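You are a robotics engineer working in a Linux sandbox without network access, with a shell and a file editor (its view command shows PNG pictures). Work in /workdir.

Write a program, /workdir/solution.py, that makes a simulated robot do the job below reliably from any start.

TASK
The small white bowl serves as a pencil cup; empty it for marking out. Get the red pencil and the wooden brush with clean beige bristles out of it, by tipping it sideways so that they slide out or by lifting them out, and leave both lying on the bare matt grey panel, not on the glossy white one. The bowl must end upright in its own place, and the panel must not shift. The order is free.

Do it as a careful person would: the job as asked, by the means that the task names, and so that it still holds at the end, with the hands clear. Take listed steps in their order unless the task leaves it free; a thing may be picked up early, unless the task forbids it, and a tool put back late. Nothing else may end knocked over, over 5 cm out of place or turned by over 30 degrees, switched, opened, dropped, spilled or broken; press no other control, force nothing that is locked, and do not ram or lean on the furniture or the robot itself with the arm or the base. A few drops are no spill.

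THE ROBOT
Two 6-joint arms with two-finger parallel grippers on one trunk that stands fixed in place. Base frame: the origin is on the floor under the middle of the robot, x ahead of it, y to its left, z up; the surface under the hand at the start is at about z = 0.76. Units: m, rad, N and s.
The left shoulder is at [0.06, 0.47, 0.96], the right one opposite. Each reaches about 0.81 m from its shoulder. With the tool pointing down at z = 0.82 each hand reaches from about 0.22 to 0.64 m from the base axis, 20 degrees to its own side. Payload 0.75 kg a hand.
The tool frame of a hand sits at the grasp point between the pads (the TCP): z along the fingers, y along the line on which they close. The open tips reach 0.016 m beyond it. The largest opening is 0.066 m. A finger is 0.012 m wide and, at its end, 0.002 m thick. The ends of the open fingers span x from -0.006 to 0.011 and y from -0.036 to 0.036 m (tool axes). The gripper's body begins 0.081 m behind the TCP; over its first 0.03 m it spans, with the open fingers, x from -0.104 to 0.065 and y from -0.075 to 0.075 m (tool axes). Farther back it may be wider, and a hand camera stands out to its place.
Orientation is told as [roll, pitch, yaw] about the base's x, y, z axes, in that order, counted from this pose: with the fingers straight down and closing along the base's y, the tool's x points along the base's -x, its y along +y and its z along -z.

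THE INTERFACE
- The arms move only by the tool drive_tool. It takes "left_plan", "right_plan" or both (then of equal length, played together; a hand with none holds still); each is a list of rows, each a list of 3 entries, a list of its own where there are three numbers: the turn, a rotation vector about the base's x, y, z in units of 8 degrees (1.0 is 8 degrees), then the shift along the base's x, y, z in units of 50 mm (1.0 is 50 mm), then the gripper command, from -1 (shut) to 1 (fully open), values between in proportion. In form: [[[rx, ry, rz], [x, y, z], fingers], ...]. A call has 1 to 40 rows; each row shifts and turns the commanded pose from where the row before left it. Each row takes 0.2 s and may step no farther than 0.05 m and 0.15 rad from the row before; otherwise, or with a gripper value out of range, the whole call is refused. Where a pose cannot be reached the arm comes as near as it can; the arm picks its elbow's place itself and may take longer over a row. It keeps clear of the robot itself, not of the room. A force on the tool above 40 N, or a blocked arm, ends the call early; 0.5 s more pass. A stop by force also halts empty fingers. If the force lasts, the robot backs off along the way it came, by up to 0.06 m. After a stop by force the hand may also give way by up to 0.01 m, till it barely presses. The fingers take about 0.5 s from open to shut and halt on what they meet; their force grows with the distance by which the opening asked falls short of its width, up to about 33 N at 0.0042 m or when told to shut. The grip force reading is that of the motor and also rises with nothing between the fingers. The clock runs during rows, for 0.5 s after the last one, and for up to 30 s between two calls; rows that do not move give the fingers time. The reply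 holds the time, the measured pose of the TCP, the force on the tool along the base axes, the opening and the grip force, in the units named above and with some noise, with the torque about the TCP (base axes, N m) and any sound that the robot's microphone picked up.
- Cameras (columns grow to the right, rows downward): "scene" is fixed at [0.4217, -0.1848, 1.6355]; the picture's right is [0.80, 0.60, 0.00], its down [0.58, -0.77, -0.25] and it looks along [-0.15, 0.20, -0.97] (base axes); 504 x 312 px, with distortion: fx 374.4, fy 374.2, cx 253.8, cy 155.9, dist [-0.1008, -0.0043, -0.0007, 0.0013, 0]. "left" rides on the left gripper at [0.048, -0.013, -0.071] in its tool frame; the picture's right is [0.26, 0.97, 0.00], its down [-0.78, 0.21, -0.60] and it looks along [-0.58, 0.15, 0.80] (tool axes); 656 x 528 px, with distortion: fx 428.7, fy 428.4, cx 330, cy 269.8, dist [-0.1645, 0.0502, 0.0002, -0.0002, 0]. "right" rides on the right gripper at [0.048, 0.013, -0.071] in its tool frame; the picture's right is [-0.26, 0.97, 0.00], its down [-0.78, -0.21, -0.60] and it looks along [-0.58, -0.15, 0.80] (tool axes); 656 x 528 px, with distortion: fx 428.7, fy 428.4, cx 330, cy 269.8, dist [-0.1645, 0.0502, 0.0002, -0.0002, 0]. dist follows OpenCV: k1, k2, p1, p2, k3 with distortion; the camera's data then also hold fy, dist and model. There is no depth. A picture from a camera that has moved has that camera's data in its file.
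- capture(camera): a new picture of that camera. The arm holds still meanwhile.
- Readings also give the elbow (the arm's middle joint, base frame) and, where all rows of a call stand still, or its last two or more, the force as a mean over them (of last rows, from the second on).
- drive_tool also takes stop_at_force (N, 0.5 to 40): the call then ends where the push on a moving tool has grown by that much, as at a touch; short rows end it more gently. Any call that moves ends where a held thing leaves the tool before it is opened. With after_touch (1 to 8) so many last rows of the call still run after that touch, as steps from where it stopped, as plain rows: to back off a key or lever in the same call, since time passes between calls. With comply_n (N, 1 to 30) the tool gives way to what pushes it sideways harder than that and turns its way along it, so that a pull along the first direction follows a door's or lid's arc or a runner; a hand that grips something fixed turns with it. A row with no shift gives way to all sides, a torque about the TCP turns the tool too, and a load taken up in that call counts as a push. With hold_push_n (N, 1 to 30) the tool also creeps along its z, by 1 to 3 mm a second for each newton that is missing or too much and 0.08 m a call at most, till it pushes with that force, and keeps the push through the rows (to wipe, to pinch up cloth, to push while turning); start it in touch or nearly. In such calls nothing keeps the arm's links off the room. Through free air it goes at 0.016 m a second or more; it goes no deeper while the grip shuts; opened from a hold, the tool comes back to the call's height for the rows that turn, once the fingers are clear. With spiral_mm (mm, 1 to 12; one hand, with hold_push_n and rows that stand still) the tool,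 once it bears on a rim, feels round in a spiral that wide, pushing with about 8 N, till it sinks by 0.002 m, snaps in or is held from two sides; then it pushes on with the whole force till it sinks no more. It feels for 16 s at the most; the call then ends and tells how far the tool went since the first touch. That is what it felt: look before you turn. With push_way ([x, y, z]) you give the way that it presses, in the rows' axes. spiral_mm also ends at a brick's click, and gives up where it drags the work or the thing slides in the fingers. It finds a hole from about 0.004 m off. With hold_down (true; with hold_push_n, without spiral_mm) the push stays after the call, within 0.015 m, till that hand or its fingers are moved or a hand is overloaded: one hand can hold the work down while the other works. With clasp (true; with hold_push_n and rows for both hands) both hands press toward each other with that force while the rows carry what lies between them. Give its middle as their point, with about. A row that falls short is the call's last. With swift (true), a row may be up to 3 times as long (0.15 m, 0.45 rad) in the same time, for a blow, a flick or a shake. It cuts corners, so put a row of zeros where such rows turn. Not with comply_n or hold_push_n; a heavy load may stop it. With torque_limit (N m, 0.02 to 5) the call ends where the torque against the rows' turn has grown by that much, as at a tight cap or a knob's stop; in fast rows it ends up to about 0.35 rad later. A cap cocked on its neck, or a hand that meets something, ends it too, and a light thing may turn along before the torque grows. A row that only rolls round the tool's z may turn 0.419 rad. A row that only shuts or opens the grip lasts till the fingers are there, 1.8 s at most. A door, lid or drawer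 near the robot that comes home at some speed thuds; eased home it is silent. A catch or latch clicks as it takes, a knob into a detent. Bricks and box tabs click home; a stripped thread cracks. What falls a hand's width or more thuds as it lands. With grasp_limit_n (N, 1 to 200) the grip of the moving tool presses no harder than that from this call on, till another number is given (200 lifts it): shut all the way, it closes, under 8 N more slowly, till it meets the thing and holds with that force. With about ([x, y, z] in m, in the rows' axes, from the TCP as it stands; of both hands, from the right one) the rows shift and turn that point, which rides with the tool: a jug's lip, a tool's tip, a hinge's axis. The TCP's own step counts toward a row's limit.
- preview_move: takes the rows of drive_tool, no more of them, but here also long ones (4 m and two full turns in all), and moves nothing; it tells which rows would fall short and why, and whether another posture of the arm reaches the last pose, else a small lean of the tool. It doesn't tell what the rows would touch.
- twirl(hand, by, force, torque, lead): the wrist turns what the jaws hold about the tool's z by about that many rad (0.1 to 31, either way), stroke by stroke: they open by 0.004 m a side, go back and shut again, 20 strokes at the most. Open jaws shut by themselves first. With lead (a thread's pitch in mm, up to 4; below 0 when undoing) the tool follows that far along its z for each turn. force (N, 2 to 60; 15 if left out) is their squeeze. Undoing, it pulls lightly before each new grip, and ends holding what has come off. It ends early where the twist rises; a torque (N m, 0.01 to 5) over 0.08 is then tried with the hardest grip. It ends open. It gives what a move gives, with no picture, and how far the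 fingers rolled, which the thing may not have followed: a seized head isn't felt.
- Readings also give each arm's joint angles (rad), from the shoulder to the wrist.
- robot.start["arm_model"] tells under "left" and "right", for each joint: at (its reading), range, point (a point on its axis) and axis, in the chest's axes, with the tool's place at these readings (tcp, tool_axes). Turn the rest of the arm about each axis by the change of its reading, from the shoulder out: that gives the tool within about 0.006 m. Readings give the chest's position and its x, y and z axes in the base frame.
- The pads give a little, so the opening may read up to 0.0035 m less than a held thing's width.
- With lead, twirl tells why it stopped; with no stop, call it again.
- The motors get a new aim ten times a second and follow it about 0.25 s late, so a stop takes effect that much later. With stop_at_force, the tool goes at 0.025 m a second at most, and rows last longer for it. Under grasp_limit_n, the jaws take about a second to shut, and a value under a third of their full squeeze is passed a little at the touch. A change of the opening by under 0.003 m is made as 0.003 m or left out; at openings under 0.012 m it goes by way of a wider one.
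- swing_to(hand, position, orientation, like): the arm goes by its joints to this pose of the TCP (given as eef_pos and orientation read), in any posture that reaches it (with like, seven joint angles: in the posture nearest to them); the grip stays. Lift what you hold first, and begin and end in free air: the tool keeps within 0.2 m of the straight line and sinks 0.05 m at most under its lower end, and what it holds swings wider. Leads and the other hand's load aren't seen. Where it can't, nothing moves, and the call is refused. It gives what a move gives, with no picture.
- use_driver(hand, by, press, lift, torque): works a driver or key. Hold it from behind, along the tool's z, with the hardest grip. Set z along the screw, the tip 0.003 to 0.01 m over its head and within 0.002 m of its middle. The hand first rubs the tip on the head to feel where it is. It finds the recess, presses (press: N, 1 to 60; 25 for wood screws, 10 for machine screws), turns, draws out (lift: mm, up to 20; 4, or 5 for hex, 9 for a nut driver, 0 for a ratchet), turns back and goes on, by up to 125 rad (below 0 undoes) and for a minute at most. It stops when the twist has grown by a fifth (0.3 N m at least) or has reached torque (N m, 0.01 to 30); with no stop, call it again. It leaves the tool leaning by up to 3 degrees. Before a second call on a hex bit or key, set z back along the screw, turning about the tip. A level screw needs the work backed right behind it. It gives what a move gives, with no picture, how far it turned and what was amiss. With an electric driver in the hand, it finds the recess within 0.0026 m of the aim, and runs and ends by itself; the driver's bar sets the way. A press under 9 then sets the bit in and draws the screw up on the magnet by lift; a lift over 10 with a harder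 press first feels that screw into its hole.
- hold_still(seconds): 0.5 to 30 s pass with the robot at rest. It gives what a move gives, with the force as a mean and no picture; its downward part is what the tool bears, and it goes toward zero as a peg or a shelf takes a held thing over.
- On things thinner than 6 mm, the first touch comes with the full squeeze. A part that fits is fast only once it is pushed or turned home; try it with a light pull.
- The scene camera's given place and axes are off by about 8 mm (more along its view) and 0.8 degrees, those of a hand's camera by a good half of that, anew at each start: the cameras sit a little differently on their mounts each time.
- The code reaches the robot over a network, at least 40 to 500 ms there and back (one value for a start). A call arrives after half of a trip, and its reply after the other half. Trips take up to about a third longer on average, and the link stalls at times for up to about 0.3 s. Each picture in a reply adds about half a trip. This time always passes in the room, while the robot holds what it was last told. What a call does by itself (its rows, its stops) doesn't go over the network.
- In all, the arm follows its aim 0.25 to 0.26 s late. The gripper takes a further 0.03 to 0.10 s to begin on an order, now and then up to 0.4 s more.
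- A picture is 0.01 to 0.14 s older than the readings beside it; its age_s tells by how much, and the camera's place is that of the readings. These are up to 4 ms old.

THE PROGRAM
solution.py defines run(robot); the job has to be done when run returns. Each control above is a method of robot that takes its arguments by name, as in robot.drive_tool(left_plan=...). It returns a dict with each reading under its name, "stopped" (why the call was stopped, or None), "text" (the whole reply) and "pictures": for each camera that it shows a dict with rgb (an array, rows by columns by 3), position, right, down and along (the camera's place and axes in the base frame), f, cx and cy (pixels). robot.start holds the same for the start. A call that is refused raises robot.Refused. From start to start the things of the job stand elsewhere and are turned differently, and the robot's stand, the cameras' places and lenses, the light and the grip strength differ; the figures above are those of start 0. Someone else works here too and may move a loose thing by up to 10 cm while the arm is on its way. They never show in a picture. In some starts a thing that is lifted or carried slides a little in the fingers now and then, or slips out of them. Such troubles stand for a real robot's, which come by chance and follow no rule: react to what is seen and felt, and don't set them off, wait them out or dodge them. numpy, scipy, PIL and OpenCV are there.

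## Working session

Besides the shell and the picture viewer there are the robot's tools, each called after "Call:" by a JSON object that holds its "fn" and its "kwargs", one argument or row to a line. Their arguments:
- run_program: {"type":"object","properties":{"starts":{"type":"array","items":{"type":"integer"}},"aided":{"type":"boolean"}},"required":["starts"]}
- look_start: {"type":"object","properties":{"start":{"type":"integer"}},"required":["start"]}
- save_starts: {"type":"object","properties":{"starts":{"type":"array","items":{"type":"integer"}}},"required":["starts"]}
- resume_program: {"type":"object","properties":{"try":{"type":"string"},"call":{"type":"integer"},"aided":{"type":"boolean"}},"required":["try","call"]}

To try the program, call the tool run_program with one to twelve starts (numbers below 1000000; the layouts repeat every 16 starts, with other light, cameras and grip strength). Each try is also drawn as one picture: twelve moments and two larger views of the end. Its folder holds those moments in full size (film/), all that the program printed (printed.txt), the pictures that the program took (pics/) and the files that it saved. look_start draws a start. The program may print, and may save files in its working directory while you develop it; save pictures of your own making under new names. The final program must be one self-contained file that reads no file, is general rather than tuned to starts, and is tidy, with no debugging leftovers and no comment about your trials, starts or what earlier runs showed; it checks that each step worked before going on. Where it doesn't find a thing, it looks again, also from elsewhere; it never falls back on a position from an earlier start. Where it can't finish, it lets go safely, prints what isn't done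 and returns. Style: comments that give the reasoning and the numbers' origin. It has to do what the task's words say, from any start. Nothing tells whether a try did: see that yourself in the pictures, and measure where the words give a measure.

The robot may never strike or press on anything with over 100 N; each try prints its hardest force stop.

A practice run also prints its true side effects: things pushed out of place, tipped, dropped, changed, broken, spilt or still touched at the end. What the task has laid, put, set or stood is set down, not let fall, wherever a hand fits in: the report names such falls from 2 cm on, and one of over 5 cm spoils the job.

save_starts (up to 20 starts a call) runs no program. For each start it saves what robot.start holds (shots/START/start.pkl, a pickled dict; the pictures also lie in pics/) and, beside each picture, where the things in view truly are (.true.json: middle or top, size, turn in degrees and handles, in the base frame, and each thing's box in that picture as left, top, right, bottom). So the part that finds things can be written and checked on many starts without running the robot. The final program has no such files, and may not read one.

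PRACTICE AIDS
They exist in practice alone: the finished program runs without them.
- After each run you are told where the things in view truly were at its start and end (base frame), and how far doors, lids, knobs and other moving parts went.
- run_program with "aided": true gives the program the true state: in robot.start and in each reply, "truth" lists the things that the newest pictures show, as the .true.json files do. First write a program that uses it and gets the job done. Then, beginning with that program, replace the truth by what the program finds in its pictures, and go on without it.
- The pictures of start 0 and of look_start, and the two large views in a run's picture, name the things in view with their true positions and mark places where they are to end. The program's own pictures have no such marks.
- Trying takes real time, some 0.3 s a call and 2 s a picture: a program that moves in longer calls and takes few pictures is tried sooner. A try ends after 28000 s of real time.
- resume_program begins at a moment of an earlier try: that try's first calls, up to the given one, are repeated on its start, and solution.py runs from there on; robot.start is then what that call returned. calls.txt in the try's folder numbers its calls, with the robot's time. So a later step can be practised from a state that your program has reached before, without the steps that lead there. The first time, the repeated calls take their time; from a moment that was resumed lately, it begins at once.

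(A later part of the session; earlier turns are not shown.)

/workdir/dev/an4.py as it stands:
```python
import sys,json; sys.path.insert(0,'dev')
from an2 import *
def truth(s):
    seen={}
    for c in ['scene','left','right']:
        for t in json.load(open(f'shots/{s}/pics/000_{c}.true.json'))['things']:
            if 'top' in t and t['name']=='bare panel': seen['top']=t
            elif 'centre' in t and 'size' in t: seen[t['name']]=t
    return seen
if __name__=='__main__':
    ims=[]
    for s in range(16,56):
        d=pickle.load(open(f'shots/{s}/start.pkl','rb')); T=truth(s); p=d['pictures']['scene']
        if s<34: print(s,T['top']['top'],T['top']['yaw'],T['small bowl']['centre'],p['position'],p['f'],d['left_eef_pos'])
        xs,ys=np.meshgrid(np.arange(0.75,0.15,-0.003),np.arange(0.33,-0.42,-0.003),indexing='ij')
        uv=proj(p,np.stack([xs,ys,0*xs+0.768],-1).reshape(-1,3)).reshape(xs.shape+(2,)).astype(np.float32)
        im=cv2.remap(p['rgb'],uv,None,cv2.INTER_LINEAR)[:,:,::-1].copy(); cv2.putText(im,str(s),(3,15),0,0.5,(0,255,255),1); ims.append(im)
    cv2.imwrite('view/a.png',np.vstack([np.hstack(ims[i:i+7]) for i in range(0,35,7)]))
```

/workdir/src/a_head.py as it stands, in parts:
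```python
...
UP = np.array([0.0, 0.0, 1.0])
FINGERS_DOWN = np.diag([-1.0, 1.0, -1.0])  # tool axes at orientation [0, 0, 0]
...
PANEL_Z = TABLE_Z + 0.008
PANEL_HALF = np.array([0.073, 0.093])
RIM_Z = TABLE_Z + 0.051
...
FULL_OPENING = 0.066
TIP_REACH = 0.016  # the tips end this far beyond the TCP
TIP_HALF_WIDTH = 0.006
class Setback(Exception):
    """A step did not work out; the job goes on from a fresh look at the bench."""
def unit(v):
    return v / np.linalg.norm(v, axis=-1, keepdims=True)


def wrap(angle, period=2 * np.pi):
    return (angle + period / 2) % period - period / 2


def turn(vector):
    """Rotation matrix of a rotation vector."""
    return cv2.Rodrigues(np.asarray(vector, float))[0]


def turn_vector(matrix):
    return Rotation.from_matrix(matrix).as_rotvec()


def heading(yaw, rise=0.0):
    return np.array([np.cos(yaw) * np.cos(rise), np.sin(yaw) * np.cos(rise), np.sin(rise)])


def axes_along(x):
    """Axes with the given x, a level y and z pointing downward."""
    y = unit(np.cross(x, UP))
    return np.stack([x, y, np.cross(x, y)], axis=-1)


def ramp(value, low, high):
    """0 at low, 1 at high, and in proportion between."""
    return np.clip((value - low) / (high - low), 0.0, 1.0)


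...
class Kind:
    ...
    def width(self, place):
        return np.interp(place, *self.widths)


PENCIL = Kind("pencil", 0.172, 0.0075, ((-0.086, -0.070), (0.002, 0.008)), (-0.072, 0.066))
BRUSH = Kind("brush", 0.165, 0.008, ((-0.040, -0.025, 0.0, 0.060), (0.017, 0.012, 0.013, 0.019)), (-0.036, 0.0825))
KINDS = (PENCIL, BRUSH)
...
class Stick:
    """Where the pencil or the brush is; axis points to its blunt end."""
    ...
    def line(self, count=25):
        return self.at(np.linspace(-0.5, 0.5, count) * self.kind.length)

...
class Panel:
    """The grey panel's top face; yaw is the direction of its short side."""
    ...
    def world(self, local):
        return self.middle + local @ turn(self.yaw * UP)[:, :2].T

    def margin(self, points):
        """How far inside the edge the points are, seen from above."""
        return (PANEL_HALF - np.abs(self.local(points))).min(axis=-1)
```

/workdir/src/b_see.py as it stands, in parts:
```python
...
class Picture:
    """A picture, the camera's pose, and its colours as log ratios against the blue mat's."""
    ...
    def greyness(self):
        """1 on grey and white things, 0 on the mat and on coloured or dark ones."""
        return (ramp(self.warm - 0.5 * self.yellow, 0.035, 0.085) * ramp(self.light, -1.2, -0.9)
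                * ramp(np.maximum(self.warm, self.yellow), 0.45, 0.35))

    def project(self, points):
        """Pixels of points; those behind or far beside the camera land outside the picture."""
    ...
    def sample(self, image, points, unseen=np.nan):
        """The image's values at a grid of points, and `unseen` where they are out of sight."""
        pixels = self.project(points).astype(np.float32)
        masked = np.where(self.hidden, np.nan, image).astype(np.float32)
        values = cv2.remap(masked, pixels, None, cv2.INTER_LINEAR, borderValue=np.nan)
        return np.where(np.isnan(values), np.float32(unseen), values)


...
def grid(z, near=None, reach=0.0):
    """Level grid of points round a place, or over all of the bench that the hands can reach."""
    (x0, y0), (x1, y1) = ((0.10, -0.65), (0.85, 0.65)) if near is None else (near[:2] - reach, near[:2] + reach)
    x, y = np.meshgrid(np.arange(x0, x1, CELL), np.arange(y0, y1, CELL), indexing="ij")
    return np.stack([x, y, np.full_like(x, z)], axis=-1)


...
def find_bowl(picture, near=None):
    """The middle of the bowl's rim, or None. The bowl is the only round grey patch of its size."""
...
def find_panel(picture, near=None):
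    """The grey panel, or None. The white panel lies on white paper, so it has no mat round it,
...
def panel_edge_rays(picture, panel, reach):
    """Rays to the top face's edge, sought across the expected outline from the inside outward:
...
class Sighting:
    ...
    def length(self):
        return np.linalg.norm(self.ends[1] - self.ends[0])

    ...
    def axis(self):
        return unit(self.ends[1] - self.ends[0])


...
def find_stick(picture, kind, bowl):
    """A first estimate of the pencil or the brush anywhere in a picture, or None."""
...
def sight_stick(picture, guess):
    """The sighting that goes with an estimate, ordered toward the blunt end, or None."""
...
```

```bash
cd /workdir; sed -i 's/PANEL_HALF = np.array(\[0.073, 0.093\])/PANEL_HALF = np.array([0.149, 0.191]) \/ 2/; s/(-0.072, 0.066))/(-0.073, 0.062))/; s/(-0.036, 0.0825))/(-0.031, 0.0825))/' src/a_head.py
cat > src/c_arm.py <<'EOF'
# ---------------------------------------------------------------------------- moving

JOINTS = [0, 1, 3, 4, 5, 6]  # the third of the seven readings is a fixed joint


class Arm:
    """One arm with its gripper and camera.

    Poses given to and taken from it are true ones as far as is known: `error` holds the shift and
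    the turn about the TCP by which the hand lies off its readings, as found from the panel.
    """

    def __init__(self, robot, side):
        self.robot, self.side = robot, side
        start = robot.start
        model, chest = start["arm_model"][side], np.array(start["chest position"])
        self.zero = np.array(model["at"])[JOINTS]
        self.limits = np.array(model["range"])[JOINTS]
        self.pivots = np.array(model["point"])[JOINTS] + chest
        self.hinges = unit(np.array(model["axis"])[JOINTS])
        self.zero_tcp = np.array(model["tcp"]) + chest
        self.zero_axes = Rotation.from_matrix(np.array(model["tool_axes"]).T).as_matrix()
        self.shoulder, elbow, wrist = self.pivots[[1, 2, 4]]
        self.links = np.linalg.norm([elbow - self.shoulder, wrist - elbow, self.zero_tcp - wrist], axis=1)
        # The elbow stays bent by 0.45 rad: a straighter arm no longer follows small steps.
        self.span = self.links[:2].sum() * np.cos(0.45 / 2)

        # Friction and weight leave each joint off its command: first row after turning backward,
        # second after turning forward. These are first guesses, which every move improves.
        self.lag = np.array([[0.004, 0.044, 0.012, 0.004, 0.004, 0.004],
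                             [-0.004, 0.005, -0.002, -0.004, -0.004, -0.004]])
        self.error, self.levelled = np.zeros(6), False
        self.opening = FULL_OPENING
        self.read(start)
        self.command = self.read_tcp, self.read_axes
        self.offset = np.zeros(6)

        camera = Picture(start["pictures"][side])
        self.mount = (camera.place - self.read_tcp) @ self.read_axes
        self.mount_axes = self.read_axes.T @ camera.axes
        self.mount_shift = np.zeros(3)
        self.finger_mask = camera.hidden

    def read(self, reply):
        self.joints = np.array(reply[self.side + "_joint angles"])[JOINTS]
        self.read_tcp = np.array(reply[self.side + "_eef_pos"])
        self.read_axes = Rotation.from_euler("xyz", reply[self.side + "_orientation"]).as_matrix() @ FINGERS_DOWN
        self.grip_width = reply[self.side + "_grip_width"]

    @property
    def tcp(self):
        return self.read_tcp + self.error[:3]

    @property
    def axes(self):
        return turn(self.error[3:]) @ self.read_axes

    def forward(self, joints):
        """TCP, tool axes and Jacobian at these joint angles."""
        rotation, shift, hinges, pivots = np.eye(3), np.zeros(3), [], []
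        for hinge, pivot, angle in zip(self.hinges, self.pivots, joints - self.zero):
            hinges.append(rotation @ hinge)
            pivots.append(rotation @ pivot + shift)
            step = turn(hinge * angle)
            rotation, shift = rotation @ step, shift + rotation @ (pivot - step @ pivot)
        tcp = rotation @ self.zero_tcp + shift
        return tcp, rotation @ self.zero_axes, np.hstack([np.cross(hinges, tcp - pivots), hinges]).T

    def inverse(self, tcp, axes, joints):
        """Joint angles for a pose, in the posture of the given ones."""
        for _ in range(60):
            at, turned, jacobian = self.forward(joints)
            miss = np.r_[tcp - at, turn_vector(axes @ turned.T)]
            if np.abs(miss).max() < 2e-5:
                return joints
            step = np.linalg.solve(jacobian.T @ jacobian + 1e-5 * np.eye(6), jacobian.T @ miss)
            joints = np.clip(joints + step / max(1.0, np.abs(step).max() / 0.2), *self.limits.T)
        raise Setback(f"the {self.side} arm cannot reach {np.round(tcp, 2)}")

    def as_read(self, tcp, axes):
        return tcp - self.error[:3], turn(-self.error[3:]) @ axes

    def wrist(self, tcp, axes):
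        """The wrist's place, from the shoulder, for one pose or many."""
        tcp, axes = self.as_read(tcp, axes)
        return tcp - self.links[2] * axes[..., 2] - self.shoulder

    def twist(self, tcp, axes):
        """Splits a pose's turn into the fingers' lean from the vertical and the roll about them,
        counted from the arm's own direction, as the last joint counts it."""
        wrist = self.wrist(tcp, axes)
        x, z = axes[..., 0], axes[..., 2]
        upright_x = x - (z - UP) * (-x[..., 2:] / (1 - z[..., 2:]))
        roll = wrap(np.arctan2(-upright_x[..., 1], -upright_x[..., 0]) - np.arctan2(wrist[..., 1], wrist[..., 0]))
        return z[..., :2], roll

    def reaches(self, tcp, axes, spare=0.0):
        """Whether the arm takes these poses well: not stretched, folded or near a singular wrist."""
        wrist = self.wrist(tcp, axes)
        distance = np.linalg.norm(wrist, axis=-1)
        slope = np.arcsin(wrist[..., 2] / distance) - np.arccos(np.minimum(distance / self.links[:2].sum(), 1))
        forearm = unit(wrist * [1, 1, 0]) * np.cos(slope)[..., None] + UP * np.sin(slope)[..., None]
        bend = (forearm * axes[..., 2]).sum(axis=-1)
        return ((0.27 < distance) & (distance < self.span - spare) & (-0.4 < bend) & (bend < 0.88)
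                & (np.abs(self.twist(tcp, axes)[1]) < 2.6))

    def within_reach(self, tcp, axes):
        """The TCP, drawn level toward the shoulder as far as the arm's length demands."""
        wrist = self.wrist(tcp, axes)
        excess = np.linalg.norm(wrist[:2]) - np.sqrt(max(self.span ** 2 - wrist[2] ** 2, 0.0))
        return tcp - max(excess, 0.0) * unit(wrist * [1, 1, 0])

    def path(self, start, goal, pace):
        """Poses along a straight line. The hand turns the way round that its last joint allows."""
        (lean0, roll0), (lean1, roll1) = self.twist(*start), self.twist(*goal)
        yaw0, yaw1 = (roll + np.arctan2(*self.wrist(*pose)[1::-1]) for roll, pose in ((roll0, start), (roll1, goal)))
        angle = abs(yaw1 - yaw0) + np.linalg.norm(lean1 - lean0)
        count = int(max(np.linalg.norm(goal[0] - start[0]) / pace, angle / (4 * pace))) + 1
        for share in np.arange(1, count + 1) / count:
            lean = lean0 + share * (lean1 - lean0)
            tilt = turn(np.array([lean[1], -lean[0], 0.0]) / np.sinc(np.arcsin(np.linalg.norm(lean)) / np.pi))
            yield start[0] + share * (goal[0] - start[0]), tilt @ turn((yaw0 + share * (yaw1 - yaw0)) * UP) @ FINGERS_DOWN

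    def move(self, *poses, pace=0.022, in_touch=False):
        """Goes through the poses, by `pace` per row, with each joint's lag added to the command.
        With the 0.02 m that a reversal of the shoulder adds, a row stays within the allowed 0.05 m."""
        rows, joints, before = [], self.joints, self.joints
        command, offset, way = self.command, self.offset, np.zeros(6)
        here = self.tcp, self.axes
        for start, goal in zip((here,) + poses, poses):
            for pose in self.path(start, goal, pace):
                joints = self.inverse(*self.as_read(*pose), joints)
                turning = np.abs(joints - before) > 0.002  # less is within the encoders' steps
                way = np.where(turning, np.sign(joints - before), way)
                before = np.where(turning, joints, before)
                offset = np.where(way == 0, offset, np.where(way > 0, self.lag[1], self.lag[0]))
                aim = self.forward(joints - offset)[:2]
                rows += self.rows(command, aim)
                command = aim
        self.drive(rows)
        self.command = command
        if not in_touch:
            self.offset = self.joints - (joints - offset)
            moved = np.flatnonzero(way)
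            learnt = (way[moved] > 0).astype(int), moved
            self.lag[learnt] += 0.6 * np.clip(self.offset[moved] - self.lag[learnt], -0.012, 0.012)
        else:
            self.offset = offset

    def rows(self, start, goal):
        rotation, shift = turn_vector(goal[1] @ start[1].T), goal[0] - start[0]
        count = int(max(np.linalg.norm(rotation) / 0.145, np.linalg.norm(shift) / 0.048)) + 1
        return [[(rotation / count / np.radians(8)).tolist(), (shift / count / 0.05).tolist(),
                 2 * self.opening / FULL_OPENING - 1]] * count

    def drive(self, rows):
        for first in range(0, len(rows), 40):
            reply = self.robot.drive_tool(**{self.side + "_plan": rows[first:first + 40]})
            self.read(reply)
            if reply["stopped"]:
                # A stop leaves the command where the hand is.
                self.command, self.offset = (self.read_tcp, self.read_axes), np.zeros(6)
                raise Setback(f"the {self.side} arm stopped: {reply['stopped']}")

    def settle(self, tcp, axes, tolerance=0.0012):
        """Moves to a pose and corrects what friction has left over."""
        for _ in range(4):
            self.move((tcp, axes), pace=0.012)
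            if np.linalg.norm(self.tcp - tcp) < tolerance:
                break

    def grip(self, opening):
        self.opening = opening
        self.drive(self.rows(self.command, self.command))

    def park(self):
        """Ahead of its own shoulder and high up, the hand is clear of the work and of the scene camera's view."""
        self.opening = FULL_OPENING
        place = self.shoulder + [0.25, 0.0, 0.04]
        self.move((place, turn(self.error[3:]) @ FINGERS_DOWN), pace=0.03)

    def rise(self, height):
        if self.tcp[2] < height:
            self.move((self.within_reach(np.r_[self.tcp[:2], height], self.axes), self.axes))

    def look(self):
        """A picture from the hand, with the best estimate of the camera's true pose."""
        picture = Picture(self.robot.capture(camera=self.side)["pictures"][self.side])
        self.read_axes = picture.axes @ self.mount_axes.T
        self.read_tcp = picture.place - self.read_axes @ self.mount
        if self.opening == FULL_OPENING:
            self.finger_mask = self.finger_mask & picture.hidden
            self.align_camera(picture)
        picture.tcp = self.tcp
        picture.place = self.tcp + self.axes @ (self.mount + self.mount_shift)
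        picture.axes = self.axes @ self.mount_axes
        return picture

    def align_camera(self, picture):
        """The camera sits up to a centimetre off its given place. The two fingertips' corners are
        known points of the hand, so their pixels tell by how much. Dark things behind the fingers
        drop out of the mask, since it keeps only what is dark in every picture."""
        corners = np.array([[TIP_HALF_WIDTH, side * FULL_OPENING / 2, TIP_REACH] for side in (-1, 1)])

        def pixels(points, shift=0.0):
            return picture.project(self.read_tcp + (points - shift) @ self.read_axes.T)

        rows, columns = np.nonzero(ndimage.binary_opening(self.finger_mask, iterations=2))
        dark, seen = np.c_[columns, rows], []
        for corner in corners:
            expected = pixels(corner)
            outward = unit(pixels(corner + [0.001, -0.001 * np.sign(corner[1]), 0.0]) - expected)
            near = dark[np.linalg.norm(dark - expected, axis=1) < 90]
            if len(near) < 100:
                return
            seen.append(near[np.argsort(near @ outward)[-3:]].mean(axis=0) + 1.5 * outward)
        fit = least_squares(lambda shift: (pixels(corners, shift) - seen).ravel(), np.zeros(3), x_scale=0.01)
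        if np.abs(fit.fun).max() < 5 and np.linalg.norm(fit.x) < 0.025:
            self.mount_shift = fit.x


# ---------------------------------------------------------------------------- measuring

def shifted_rays(picture, rays, error):
    """A hand camera's place and rays if the hand lay off by `error` (shift, turn about the TCP)."""
    rotation = turn(error[3:])
    return picture.tcp + error[:3] + rotation @ (picture.place - picture.tcp), rays @ rotation.T


def measure_panel(arm, picture, guess):
    """Fits the panel to its edges in a hand's picture, or returns None. As the panel is level and its
    size known, the edges also tell the hand's true height and lean, which go into arm.error."""
    found = find_panel(picture, guess)
    if found is None:
        return None
    # Readings are off by millimetres and degrees at first, and then drift a little with posture.
    spread = np.array([0.002, 0.012, 0.012] if arm.levelled else [0.006, 0.06, 0.06])

    def unpack(x):
        return Panel(found.middle + [x[0], x[1], 0.0], found.yaw + x[2]), np.r_[0.0, 0.0, x[3:], 0.0]

    def misses(x, rays):
        panel, error = unpack(x)
        place, rays = shifted_rays(picture, rays, error)
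        ranges = (PANEL_Z - place[2]) / rays[:, 2]
        return panel.margin(place + rays * ranges[:, None]) / ranges * picture.lens[0, 0]

    x, rays = np.zeros(6), panel_edge_rays(picture, found, 0.014)
    if len(rays) < 20:
        return None
    for pixels in (10.0, 3.0, 1.0):
        # Edge points far off the outline (a thing lying across it, a shadow) lose their weight.
        fit = least_squares(lambda x: np.r_[np.arcsinh(misses(x, rays) / pixels) * 0.7, x / np.r_[0.01, 0.01, 0.06, spread]],
                            x, x_scale=0.01)
        x = fit.x
    if (np.abs(misses(x, rays)) < 2).sum() < max(20, 0.5 * len(rays)):
        return None
    panel, error = unpack(x)
    arm.error[2] += error[2]
    arm.error[3:] = turn_vector(turn(error[3:]) @ turn(arm.error[3:]))
    return panel


def measure_stick(seen, guess):
    """Fits a stick to its sightings from several places of one hand. Depth comes from the parallax
    and from the paint's known length. The result holds for the hand as it stood at the last one.
    Returns the stick and the misfit, which is large if it has moved between the pictures."""
    kind = guess.kind
    yaw, rise = np.arctan2(guess.axis[1], guess.axis[0]), np.arcsin(guess.axis[2])
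    rays = [unit(s.ends - s.picture.place) for s in seen]
    last = seen[-1].picture.tcp

    def unpack(x):
        return Stick(kind, guess.middle + x[:3], heading(yaw + x[3], rise + x[4]))

    def misses(x):
        stick, errors = unpack(x), np.r_[x[6:], np.zeros(6)].reshape(-1, 6)
        # The hand's way between two pictures is read with the arm's unknown yaw, x[5].
        result = [x[:6] / [0.03, 0.03, 0.02, 0.2, 0.3, 0.05], (errors / ([0.0007] * 3 + [0.003] * 3)).ravel()]
        for sighting, pair, error in zip(seen, rays, errors):
            swing = np.r_[np.cross(x[5] * UP, sighting.picture.tcp - last), np.zeros(3)]
            place, pair = shifted_rays(sighting.picture, pair, error + swing)
            for ray, whole, paint, outward in zip(pair, sighting.whole, kind.paint, (-1, 1)):
                normal, cosine = unit(np.cross(ray, stick.axis)), ray @ stick.axis
                gap = place - stick.middle
                along = (gap @ stick.axis - cosine * (gap @ ray)) / (1 - cosine ** 2)
                # Seen aslant, paint on the upper side seems to end farther from the camera.
                slant = 0.5 * kind.thickness * cosine / np.sqrt(1 - cosine ** 2)
                slant *= outward * cosine > 0 or (kind is BRUSH and outward > 0) * -0.5
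                result.append([gap @ normal / 0.0004, whole * (along - slant - paint) / 0.0015])
        return np.concatenate(result)

    fit = least_squares(misses, np.zeros(6 * len(seen)), x_scale=0.01)
    return unpack(fit.x), np.sqrt(2 * fit.cost)


EOF
cat > dev/t_fit.py <<'EOF'
import sys,json,pickle,time,glob; sys.path.insert(0,'dev')
exec(''.join(open(f'src/{n}.py').read() for n in ('a_head','b_see','c_arm')))
from kin0 import R2rpy
np.set_printoptions(precision=1,suppress=True,linewidth=200)
class Fake:
    def capture(s,camera): return {'pictures':{camera:s.pic}}
for n in (0,5):
    log,start=pickle.load(open(f'runs/004_start{n}/exp2.pkl','rb'))
    rob=Fake(); rob.start=pickle.load(open(f'shots/{n}/start.pkl','rb'))
    T={t['name']:t for t in log[0]['truth'] if 'centre' in t}
    sc=Picture(log[0]['pic']); pan=find_panel(sc); bowl=find_bowl(sc); sticks=[find_stick(sc,k,bowl) for k in KINDS]
    for side in ('right','left'):
        a=Arm(rob,side)
        for e in log:
            if e['side']==side and e['tag'].startswith('panel'):
                rob.pic=e['pic']; p=a.look(); t0=time.time(); m=measure_panel(a,p,pan); a.levelled=True
                print(n,side,e['tag'],a.mount_shift*1e3,m and ((m.middle-T['bare panel']['centre'])[:2]*1e3,round(np.degrees(wrap(m.yaw-np.radians(T['bare panel']['yaw']),np.pi)),1)),a.error[2:3]*1e3,np.degrees(a.error[3:]),round(time.time()-t0,2))
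    pics=[]
    for e in log:
        if e['tag'].startswith('bowl'): rob.pic=e['pic']; pics.append(a.look())
    print('bowl',[(find_bowl(p,bowl)-T['small bowl']['centre'])[:2]*1e3 for p in pics])
    for st,name in zip(sticks,('pencil','paint brush')):
        ss=[sight_stick(p,st) for p in pics]
        print([s and (round(s.length*1e3),s.whole,round(s.width*1e3,1)) for s in ss])
        for idx in ((0,1,4),(1,2,3,4),(2,3,1),(0,1,2,3,4,5)):
            m,c=measure_stick([ss[i] for i in idx],st)
            print(name,idx,(m.middle-T[name]['centre'])*1e3,np.degrees([np.arctan2(m.axis[1],m.axis[0]),np.arcsin(m.axis[2])]),round(c,1))
EOF
python3 dev/t_fit.py
```

```text
0 right panel 0 0 0.2 [-3.8  7.6  4.4] (array([ 1.4, -5.8]), np.float64(-1.3)) [-1.3] [-0.5 -1.9  0. ] 0.05
0 right panel 0 0 0.12 [-3.8  7.6  4.4] (array([ 2.6, -4.4]), np.float64(-1.7)) [-1.] [-0.1 -2.  -0. ] 0.05
0 right panel 60 0 0.14 [-3.8  7.6  4.4] (array([ 1.8, -2.7]), np.float64(-1.8)) [-1.2] [ 0.  -1.9 -0. ] 0.05
0 right panel 120 0 0.14 [-3.8  7.5  4.4] (array([ 0.2, -2.3]), np.float64(-1.6)) [-1.1] [-0.  -1.7 -0. ] 0.05
0 right panel -40 0 0.14 [-3.8  7.5  4.4] (array([ 2.4, -5.1]), np.float64(-1.7)) [-1.2] [-0.1 -2.  -0. ] 0.05
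0 right panel 0 -15 0.14 [-3.8  7.5  4.4] (array([ 2.3, -2.8]), np.float64(-1.5)) [-2.3] [-0.1 -2.  -0. ] 0.05
0 right panel 0 15 0.14 [-3.8  7.5  4.4] (array([ 3.4, -6.4]), np.float64(-2.1)) [-0.3] [-0.1 -2.  -0. ] 0.05
0 right panel 60 20 0.14 [-3.8  7.5  4.4] (array([ 2.2, -2.8]), np.float64(-1.8)) [-0.9] [-0.  -1.9 -0. ] 0.05
0 right panel 60 0 0.07 [-3.8  7.5  4.4] (array([ 2.6, -2.8]), np.float64(-1.8)) [-1.1] [ 0. -2. -0.] 0.06
0 left panel 0 10 0.2 [-8.2 -0.6 10.8] (array([3.6, 2.3]), np.float64(1.2)) [-1.1] [ 0.5 -2.2  0. ] 0.05
0 left panel 0 20 0.12 [-8.2 -0.6 10.8] (array([6.2, 4.6]), np.float64(2.3)) [-0.8] [ 0.6 -2.4 -0. ] 0.05
0 left panel -30 20 0.14 [-8.2 -0.6 10.8] (array([4.2, 3.7]), np.float64(2.0)) [-2.5] [ 0.9 -2.5 -0. ] 0.06
0 left panel 30 20 0.14 [-8.2 -0.6 10.8] (array([5.5, 7.4]), np.float64(2.0)) [-0.4] [ 0.7 -2.5 -0. ] 0.06
bowl [array([ 4., -4.]), array([ 4., -4.]), array([ 6., -2.]), array([ 2., -4.]), array([ 6., -6.]), array([ 6., -4.])]
[(146, (True, True), np.float64(6.6)), (150, (True, True), np.float64(6.4)), (149, (False, True), np.float64(6.3)), (151, (True, True), np.float64(7.1)), (163, (True, True), np.float64(6.1)), (165, (True, True), np.float64(6.1))]
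pencil (0, 1, 4) [ 2.5 -3.3  1. ] [93.  18.7] 2.7
pencil (1, 2, 3, 4) [ 2.4 -1.8  3.1] [93.1 19.1] 2.9
pencil (2, 3, 1) [ 2.  -1.8  3.1] [92.9 19.1] 2.4
pencil (0, 1, 2, 3, 4, 5) [ 2.5 -2.3  2.1] [93.  18.9] 3.9
[(125, (True, True), np.float64(14.6)), (127, (True, True), np.float64(15.1)), (126, (True, True), np.float64(15.5)), (128, (True, False), np.float64(14.7)), (137, (True, True), np.float64(16.0)), (138, (True, False), np.float64(16.1))]
paint brush (0, 1, 4) [ 3.8 -3.9  0.8] [89.2 16.3] 2.4
paint brush (1, 2, 3, 4) [ 2.5 -1.2  5.7] [90.1 19.4] 2.8
paint brush (2, 3, 1) [ 1.9 -1.5  6.8] [90.2 20.2] 2.0
paint brush (0, 1, 2, 3, 4, 5) [ 2.9 -2.3  4. ] [89.9 18.7] 4.0Traceback (most recent call last):
  File "/workdir/dev/t_fit.py", line 17, in <module>
    print(n,side,e['tag'],a.mount_shift*1e3,m and ((m.middle-T['bare panel']['centre'])[:2]*1e3,round(np.degrees(wrap(m.yaw-np.radians(T['bare panel']['yaw']),np.pi)),1)),a.error[2:3]*1e3,np.degrees(a.error[3:]),round(time.time()-t0,2))
                                                             ~^^^^^^^^^^^^^^
KeyError: 'bare panel'
```

```bash
cd /workdir; cat > src/d_plan.py <<'EOF'
# ---------------------------------------------------------------------------- planning

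BITE = 0.008      # the stick's axis lies this far above the fingertips: a sure hold, and little to fall
PLAY = 0.005      # between each finger and the stick, on the way in and out
APPROACH = 0.035  # the last look is taken this far before the grasp
CARRY_Z = 0.865   # a level stick clears the rim and one that still leans on it (0.845)


@dataclass(frozen=True)
class Bench:
    """What is known of the things; sticks maps each kind that was found to its place."""
    picture: Picture
    panel: Panel
    bowl: np.ndarray
    sticks: dict

    def floor(self, point):
        return PANEL_Z if self.panel.margin(point) > -0.005 else TABLE_Z

    def others(self, kind):
        return [stick for stick in self.sticks.values() if stick.kind is not kind]


@dataclass(frozen=True)
class Hold:
    """How a hand holds a stick: the stick in the tool's axes."""
    arm: Arm
    stick: Stick

    @property
    def opening(self):
        return self.stick.kind.width(-self.stick.middle @ self.stick.axis) + 2 * PLAY

    def pose(self, middle, axis):
        """The hand's pose that has the stick at this place; for one place or many."""
        own = self.stick.axis
        side = np.array([0.0, -np.sign(own[0]), 0.0]) * -1
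        axes = axes_along(axis) @ np.array([own, -side * -1 * -1, np.cross(own, -side * -1 * -1)])
        return middle - axes @ self.stick.middle, axes


def gripper_points(opening):
    """Points on the fingers, which taper to their tips, and on the underside of the gripper's body."""
    fingers = [(x * (TIP_HALF_WIDTH + 0.15 * d), side * (opening / 2 + outer * (0.002 + 0.41 * d)), TIP_REACH - d)
               for d in (0, 0.004, 0.008, 0.013, 0.02, 0.03, 0.045, 0.06)
               for x, side, outer in product((-1, 0, 1), (-1, 1), (0, 1))]
    body = [(x, y, -0.078) for x in np.linspace(-0.104, 0.065, 9) for y in np.linspace(-0.075, 0.075, 7)
            if abs(x) < 0.045 or abs(y) < 0.03]
    return np.array(fingers), np.array(body)


def bowl_distance(points, bowl):
    wall = np.array([np.interp(np.linspace(0, 4, 41), range(5), part) for part in BOWL_WALL]).T
    section = np.stack([np.linalg.norm((points - bowl)[..., :2], axis=-1), points[..., 2] - TABLE_Z], axis=-1)
    return cKDTree(wall).query(section)[0] - 0.003  # the wall's half thickness


def stick_distance(points, stick):
    place = np.clip((points - stick.middle) @ stick.axis, -stick.kind.length / 2, stick.kind.length / 2)
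    return np.linalg.norm(points - stick.at(place), axis=-1) - stick.kind.width(place) / 2


def clearance(hold, tcp, axes, bench):
    """The room that the hand has to spare in a pose; negative if it is too tight. A finger may
    graze the other stick, which just gives way, but not the bowl; the body keeps well off both."""
    fingers, body = (tcp + points @ axes.T for points in gripper_points(hold.opening))
    room = [bowl_distance(fingers, bench.bowl).min() - 0.004, bowl_distance(body, bench.bowl).min() - 0.012,
            body[:, 2].min() - PANEL_Z - 0.02]
    for other in bench.others(hold.stick.kind):
        room += [stick_distance(fingers, other).min() + 0.002, stick_distance(body, other).min() - 0.012]
    return min(room)


def strain(arm, tcp, axes):
    """A cost for working in these poses: the hand had better be upright and the arm not at its limit."""
    lean = np.arccos(-axes[..., 2, 2])
    stretch = ramp(np.linalg.norm(arm.wrist(tcp, axes), axis=-1), arm.span - 0.03, arm.span)
    raised = tcp + UP * np.maximum(CARRY_Z - tcp[..., 2:], 0.03)
    usable = arm.reaches(tcp, axes) & arm.reaches(raised, axes) & (lean < 0.66)
    return np.where(usable, (lean / 0.6) ** 2 + 0.4 * stretch, np.inf)


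def lies_flat(stick):
    return stick.middle[2] < PANEL_Z + 0.015 and abs(stick.axis[2]) < 0.15


def grasps(arm, stick, bench):
    """All ways in which the arm can take the stick, each with its cost."""
    flat = lies_flat(stick)
    for place, way, lean in product(np.arange(-0.030, 0.056, 0.005), (-1, 1), np.radians(np.arange(-35, 36, 5))):
        axis = np.array([way * np.cos(lean), 0.0, -way * np.sin(lean)])
        hold = Hold(arm, Stick(stick.kind, (TIP_REACH - BITE) * UP - place * axis, axis))
        tcp, axes = hold.pose(stick.middle, stick.axis)
        # Off a flat top a leaning finger would get only one corner beside the stick.
        cost = strain(arm, tcp, axes) + (place / 0.06) ** 2 + (lean / (0.2 if flat else 0.8)) ** 2
        if np.isfinite(cost) and not (flat and abs(lean) > 0.36):
            room = clearance(hold, tcp, axes, bench)
            if room > 0:
                yield float(cost + 2.0 * ramp(room, 0.005, 0.0)), hold


def panel_spots(kind, bench):
    """Places (middles, axes, costs) where the stick lies wholly on the panel and there is room for
    both. A slant of some 25 degrees leaves the most margin, as they are nearly as long as the panel."""
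    panel = bench.panel
    across, along, slant, way = np.array(list(product(
        np.arange(-0.048, 0.049, 0.004), (-0.008, 0.0, 0.008), np.radians(np.arange(-40, 41, 5)), (0, np.pi)))).T
    middles = panel.world(np.c_[across, along]) + UP * kind.thickness / 2
    yaws = panel.yaw + np.pi / 2 + slant + way
    axes = heading(yaws, 0 * yaws).T
    lines = middles[:, None] + axes[:, None] * (np.linspace(-0.5, 0.5, 9) * kind.length)[:, None]
    margin = panel.margin(lines).min(axis=1) - 0.004  # less the half width of its ends
    lying = [other for other in bench.others(kind) if lies_flat(other) and panel.margin(other.line()).max() > 0]
    if lying:
        gap = stick_distance(lines, lying[0]).min(axis=1) - kind.width(0.08) / 2
    else:
        # The other one can then take the mirrored place; 0.014 is the two half widths.
        gap = 2 * np.abs(np.cross(middles - panel.middle, axes)[:, 2]) - 0.014
    usable = (margin > 0.001) & (gap > 0.014)
    costs = 2.0 * ramp(margin, 0.012, 0.0) + 1.5 * ramp(gap, 0.030, 0.012)
    return middles[usable], axes[usable], costs[usable]


def mat_spots(kind, bench, taker=None):
    """Places on the bare mat, well away from all that the survey showed; with a taker, only those
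    from which that arm can pick the stick up again."""
    picture, points = bench.picture, grid(TABLE_Z)
    mat = (picture.greyness() < 0.5) & (np.maximum(picture.warm, picture.yellow) < 0.2) & (picture.light > -0.65)
    bare = ndimage.binary_closing(picture.sample(mat, points, 0.0) > 0.5, iterations=2)
    bare &= bench.panel.margin(points) < 0
    bare &= np.linalg.norm((points - bench.bowl)[..., :2], axis=-1) > BOWL_RADIUS
    free = ndimage.distance_transform_edt(bare) * CELL
    x, y, yaws = np.array(list(product(
        np.arange(0.24, 0.62, 0.015), np.arange(-0.30, 0.31, 0.015), np.radians(np.arange(0, 360, 15))))).T
    middles, axes = np.c_[x, y, 0 * x + TABLE_Z + kind.thickness / 2], heading(yaws, 0 * yaws).T
    lines = middles[:, None] + axes[:, None] * (np.linspace(-0.5, 0.5, 7) * kind.length)[:, None]
    cells = np.moveaxis((lines - points[0, 0])[..., :2] / CELL, -1, 0)
    room = ndimage.map_coordinates(free, cells, order=0).min(axis=1)
    # The survey may be off by 25 mm against the hand.
    usable = room > 0.032
    middles, axes, costs = middles[usable], axes[usable], 2.0 * ramp(room[usable], 0.06, 0.03)
    if taker is not None:
        takes = [strain(taker, middles + 0.015 * unit(middles - taker.shoulder), axes_along(way * axes) @ turn([0, lean, 0]))
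                 + (lean / 0.2) ** 2 for way, lean in product((-1, 1), (-0.25, -0.12, 0.0))]
        costs = costs + np.min(takes, axis=0)
    best = np.argsort(costs)[:min(1500, np.isfinite(costs).sum())]
    return middles[best], axes[best], costs[best]


def best_spot(hold, spots, bench, near=None):
    """The cost of the best of the spots for a stick held this way, and the stick as it would lie."""
    middles, axes, costs = spots
    if len(costs):
        tcps, turns = hold.pose(middles, axes)
        costs = costs + strain(hold.arm, tcps, turns)
        if near is not None:
            costs = costs + np.linalg.norm(middles - near.middle, axis=1) / 0.05 + 2 * np.linalg.norm(axes - near.axis, axis=1)
        for i in np.argsort(costs)[:25]:
            if np.isfinite(costs[i]) and clearance(hold, tcps[i], turns[i], bench) > 0:
                return costs[i], Stick(hold.stick.kind, middles[i], axes[i])
    return np.inf, None


@dataclass(frozen=True)
class Plan:
    cost: float
    hold: Hold
    spot: Stick
    final: bool  # on the panel, rather than on the mat for the other hand


def plan_move(stick, bench, arms, everyone):
    """The best way to bring a stick to the panel with one of the arms, or None. Neither arm reaches
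    both the bowl and the panel everywhere; then one lays it on the mat and the other goes on."""
    options = sorted((option for arm in arms for option in grasps(arm, stick, bench)), key=lambda option: option[0])
    best = Plan(np.inf, None, None, False)
    targets = {(arm, True): panel_spots(stick.kind, bench) for arm in arms}
    for final, extra in ((True, 0.0), (False, 2.5)):
        for cost, hold in options:
            if cost + extra >= best.cost:
                break
            if (hold.arm, final) not in targets:
                taker = next(arm for arm in everyone if arm is not hold.arm)
                nearer = [np.linalg.norm(bench.panel.middle - arm.shoulder) for arm in (taker, hold.arm)]
                spots = mat_spots(stick.kind, bench, taker)
                targets[hold.arm, final] = spots if nearer[0] < nearer[1] else [part[:0] for part in spots]
            spot_cost, spot = best_spot(hold, targets[hold.arm, final], bench)
            if cost + extra + spot_cost < best.cost:
                best = Plan(cost + extra + spot_cost, hold, spot, final)
    return best if best.hold else None


EOF
python3 - <<'EOF'
s=open('/workdir/src/d_plan.py').read()
a=s.index("        own = self.stick.axis\n"); b=s.index("        return middle - axes @ self.stick.middle")
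s=s[:a]+'''        own = self.stick.axis
        side = np.array([0.0, np.sign(own[0]), 0.0])
        axes = axes_along(axis) @ np.array([own, side, np.cross(own, side)])
'''+s[b:]
open('/workdir/src/d_plan.py','w').write(s)
EOF
cat > dev/t_plan.py <<'EOF'
import sys,json,pickle,time,glob; sys.path.insert(0,'dev')
exec(''.join(open(f'src/{n}.py').read() for n in ('a_head','b_see','c_arm','d_plan')))
from an4 import truth
np.set_printoptions(precision=2,suppress=True,linewidth=200)
class Fake: pass
for n in range(16):
    rob=Fake(); rob.start=pickle.load(open(f'shots/{n}/start.pkl','rb')); T=truth(n)
    arms=[Arm(rob,s) for s in ('left','right')]
    sc=Picture(rob.start['pictures']['scene']); sc.warm[sc.hidden]=0; sc.yellow[sc.hidden]=0; sc.light[sc.hidden]=0; sc.hidden[:]=False
    pan=Panel(np.array(T['top']['top']),np.radians(T['bare panel']['yaw'])); bowl=np.r_[T['small bowl']['centre'][:2],RIM_Z]
    sticks={k:Stick(k,np.array(T[m]['centre']),heading(np.radians(T[m]['yaw']+180),0.345)) for k,m in ((PENCIL,'pencil'),(BRUSH,'paint brush'))}
    b=Bench(sc,pan,bowl,sticks); o=f'{n:2d}'
    for i in range(4):
        t0=time.time()
        ps=[p for p in (plan_move(s,b,arms,arms) for s in b.sticks.values() if pan.margin(s.middle)<0) if p]
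        if not ps: break
        p=min(ps,key=lambda p:p.cost); h=p.hold; st=b.sticks[h.stick.kind]
        g=h.pose(st.middle,st.axis); q=h.pose(p.spot.middle,p.spot.axis)
        o+=f" | {st.kind.name} {h.arm.side} {'panel' if p.final else 'mat'} c={p.cost:.1f} s={-h.stick.middle@h.stick.axis*1e3:.0f} w{np.sign(h.stick.axis[0]):.0f} lean {np.degrees(np.arccos(-g[1][2,2])):.0f}/{np.degrees(np.arccos(-q[1][2,2])):.0f} room {clearance(h,*g,b)*1e3:.0f} m {pan.margin(p.spot.line()).min()*1e3:.0f} {time.time()-t0:.1f}s"
        b=replace(b,sticks={**b.sticks,st.kind:p.spot})
    print(o)
EOF
python3 dev/t_plan.py
```

```text
 0 | brush left panel c=1.7 s=48 w-1 lean 0/20 room 4 m 16 0.9s | pencil left mat c=2.8 s=-14 w-1 lean 10/10 room 6 m -155 0.5s | pencil right panel c=0.3 s=0 w-1 lean 0/0 room 59 m 15 0.4s
 1 | pencil right panel c=0.8 s=-15 w-1 lean 20/0 room 6 m 15 0.7s | brush right panel c=0.8 s=-25 w-1 lean 20/0 room 13 m 18 0.3s
 2 | pencil right panel c=1.6 s=-16 w-1 lean 30/10 room 5 m 15 0.5s | brush right panel c=1.8 s=-22 w-1 lean 35/15 room 11 m 18 0.2s
 3 | pencil right panel c=0.8 s=-15 w-1 lean 20/0 room 6 m 15 0.6s | brush right panel c=0.8 s=-25 w-1 lean 20/0 room 13 m 18 0.3s
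 4 | brush left panel c=2.6 s=49 w1 lean 10/30 room 4 m 16 1.2s | pencil left panel c=2.5 s=54 w1 lean 10/30 room 17 m 15 0.4s
 5 | brush left panel c=1.4 s=43 w1 lean 0/20 room 4 m 18 0.9s | pencil left panel c=2.2 s=58 w1 lean 5/25 room 22 m 15 0.5s
 6 | brush left panel c=1.5 s=43 w-1 lean 0/20 room 4 m 18 0.9s | pencil right panel c=1.5 s=-21 w-1 lean 30/10 room 9 m 15 0.4s
 7 | brush left panel c=0.9 s=41 w1 lean 10/10 room 5 m 16 0.7s | pencil left panel c=1.3 s=43 w1 lean 0/20 room 8 m 15 0.4s
 8 | brush left panel c=0.7 s=41 w-1 lean 10/10 room 5 m 18 0.7s | pencil left panel c=1.3 s=43 w1 lean 0/20 room 8 m 15 0.5s
 9 | brush left panel c=0.7 s=41 w1 lean 15/5 room 5 m 18 0.7s | pencil left panel c=0.9 s=41 w1 lean 10/10 room 9 m 15 0.4s
10 | pencil right panel c=2.0 s=-21 w-1 lean 30/10 room 4 m 15 0.8s | brush right panel c=1.7 s=-22 w-1 lean 35/15 room 11 m 18 0.4s
11 | pencil right panel c=0.8 s=-15 w-1 lean 20/0 room 6 m 15 0.6s | brush right panel c=0.8 s=-25 w-1 lean 20/0 room 13 m 18 0.3s
12 | brush left panel c=1.0 s=42 w1 lean 5/15 room 5 m 18 0.8s | pencil left panel c=1.4 s=43 w1 lean 0/20 room 8 m 15 0.5s
13 | pencil right panel c=0.8 s=-15 w-1 lean 20/0 room 6 m 15 0.6s | brush right panel c=0.8 s=-25 w-1 lean 20/0 room 13 m 18 0.3s
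14 | pencil right panel c=0.8 s=-15 w-1 lean 20/0 room 6 m 15 0.7s | brush right panel c=0.8 s=-25 w-1 lean 20/0 room 13 m 18 0.3s
15 | brush left panel c=1.8 s=43 w1 lean 5/25 room 4 m 16 1.0s | pencil left panel c=1.9 s=43 w1 lean 5/25 room 7 m 15 0.4s<string>:752: RuntimeWarning: invalid value encountered in arccos
```

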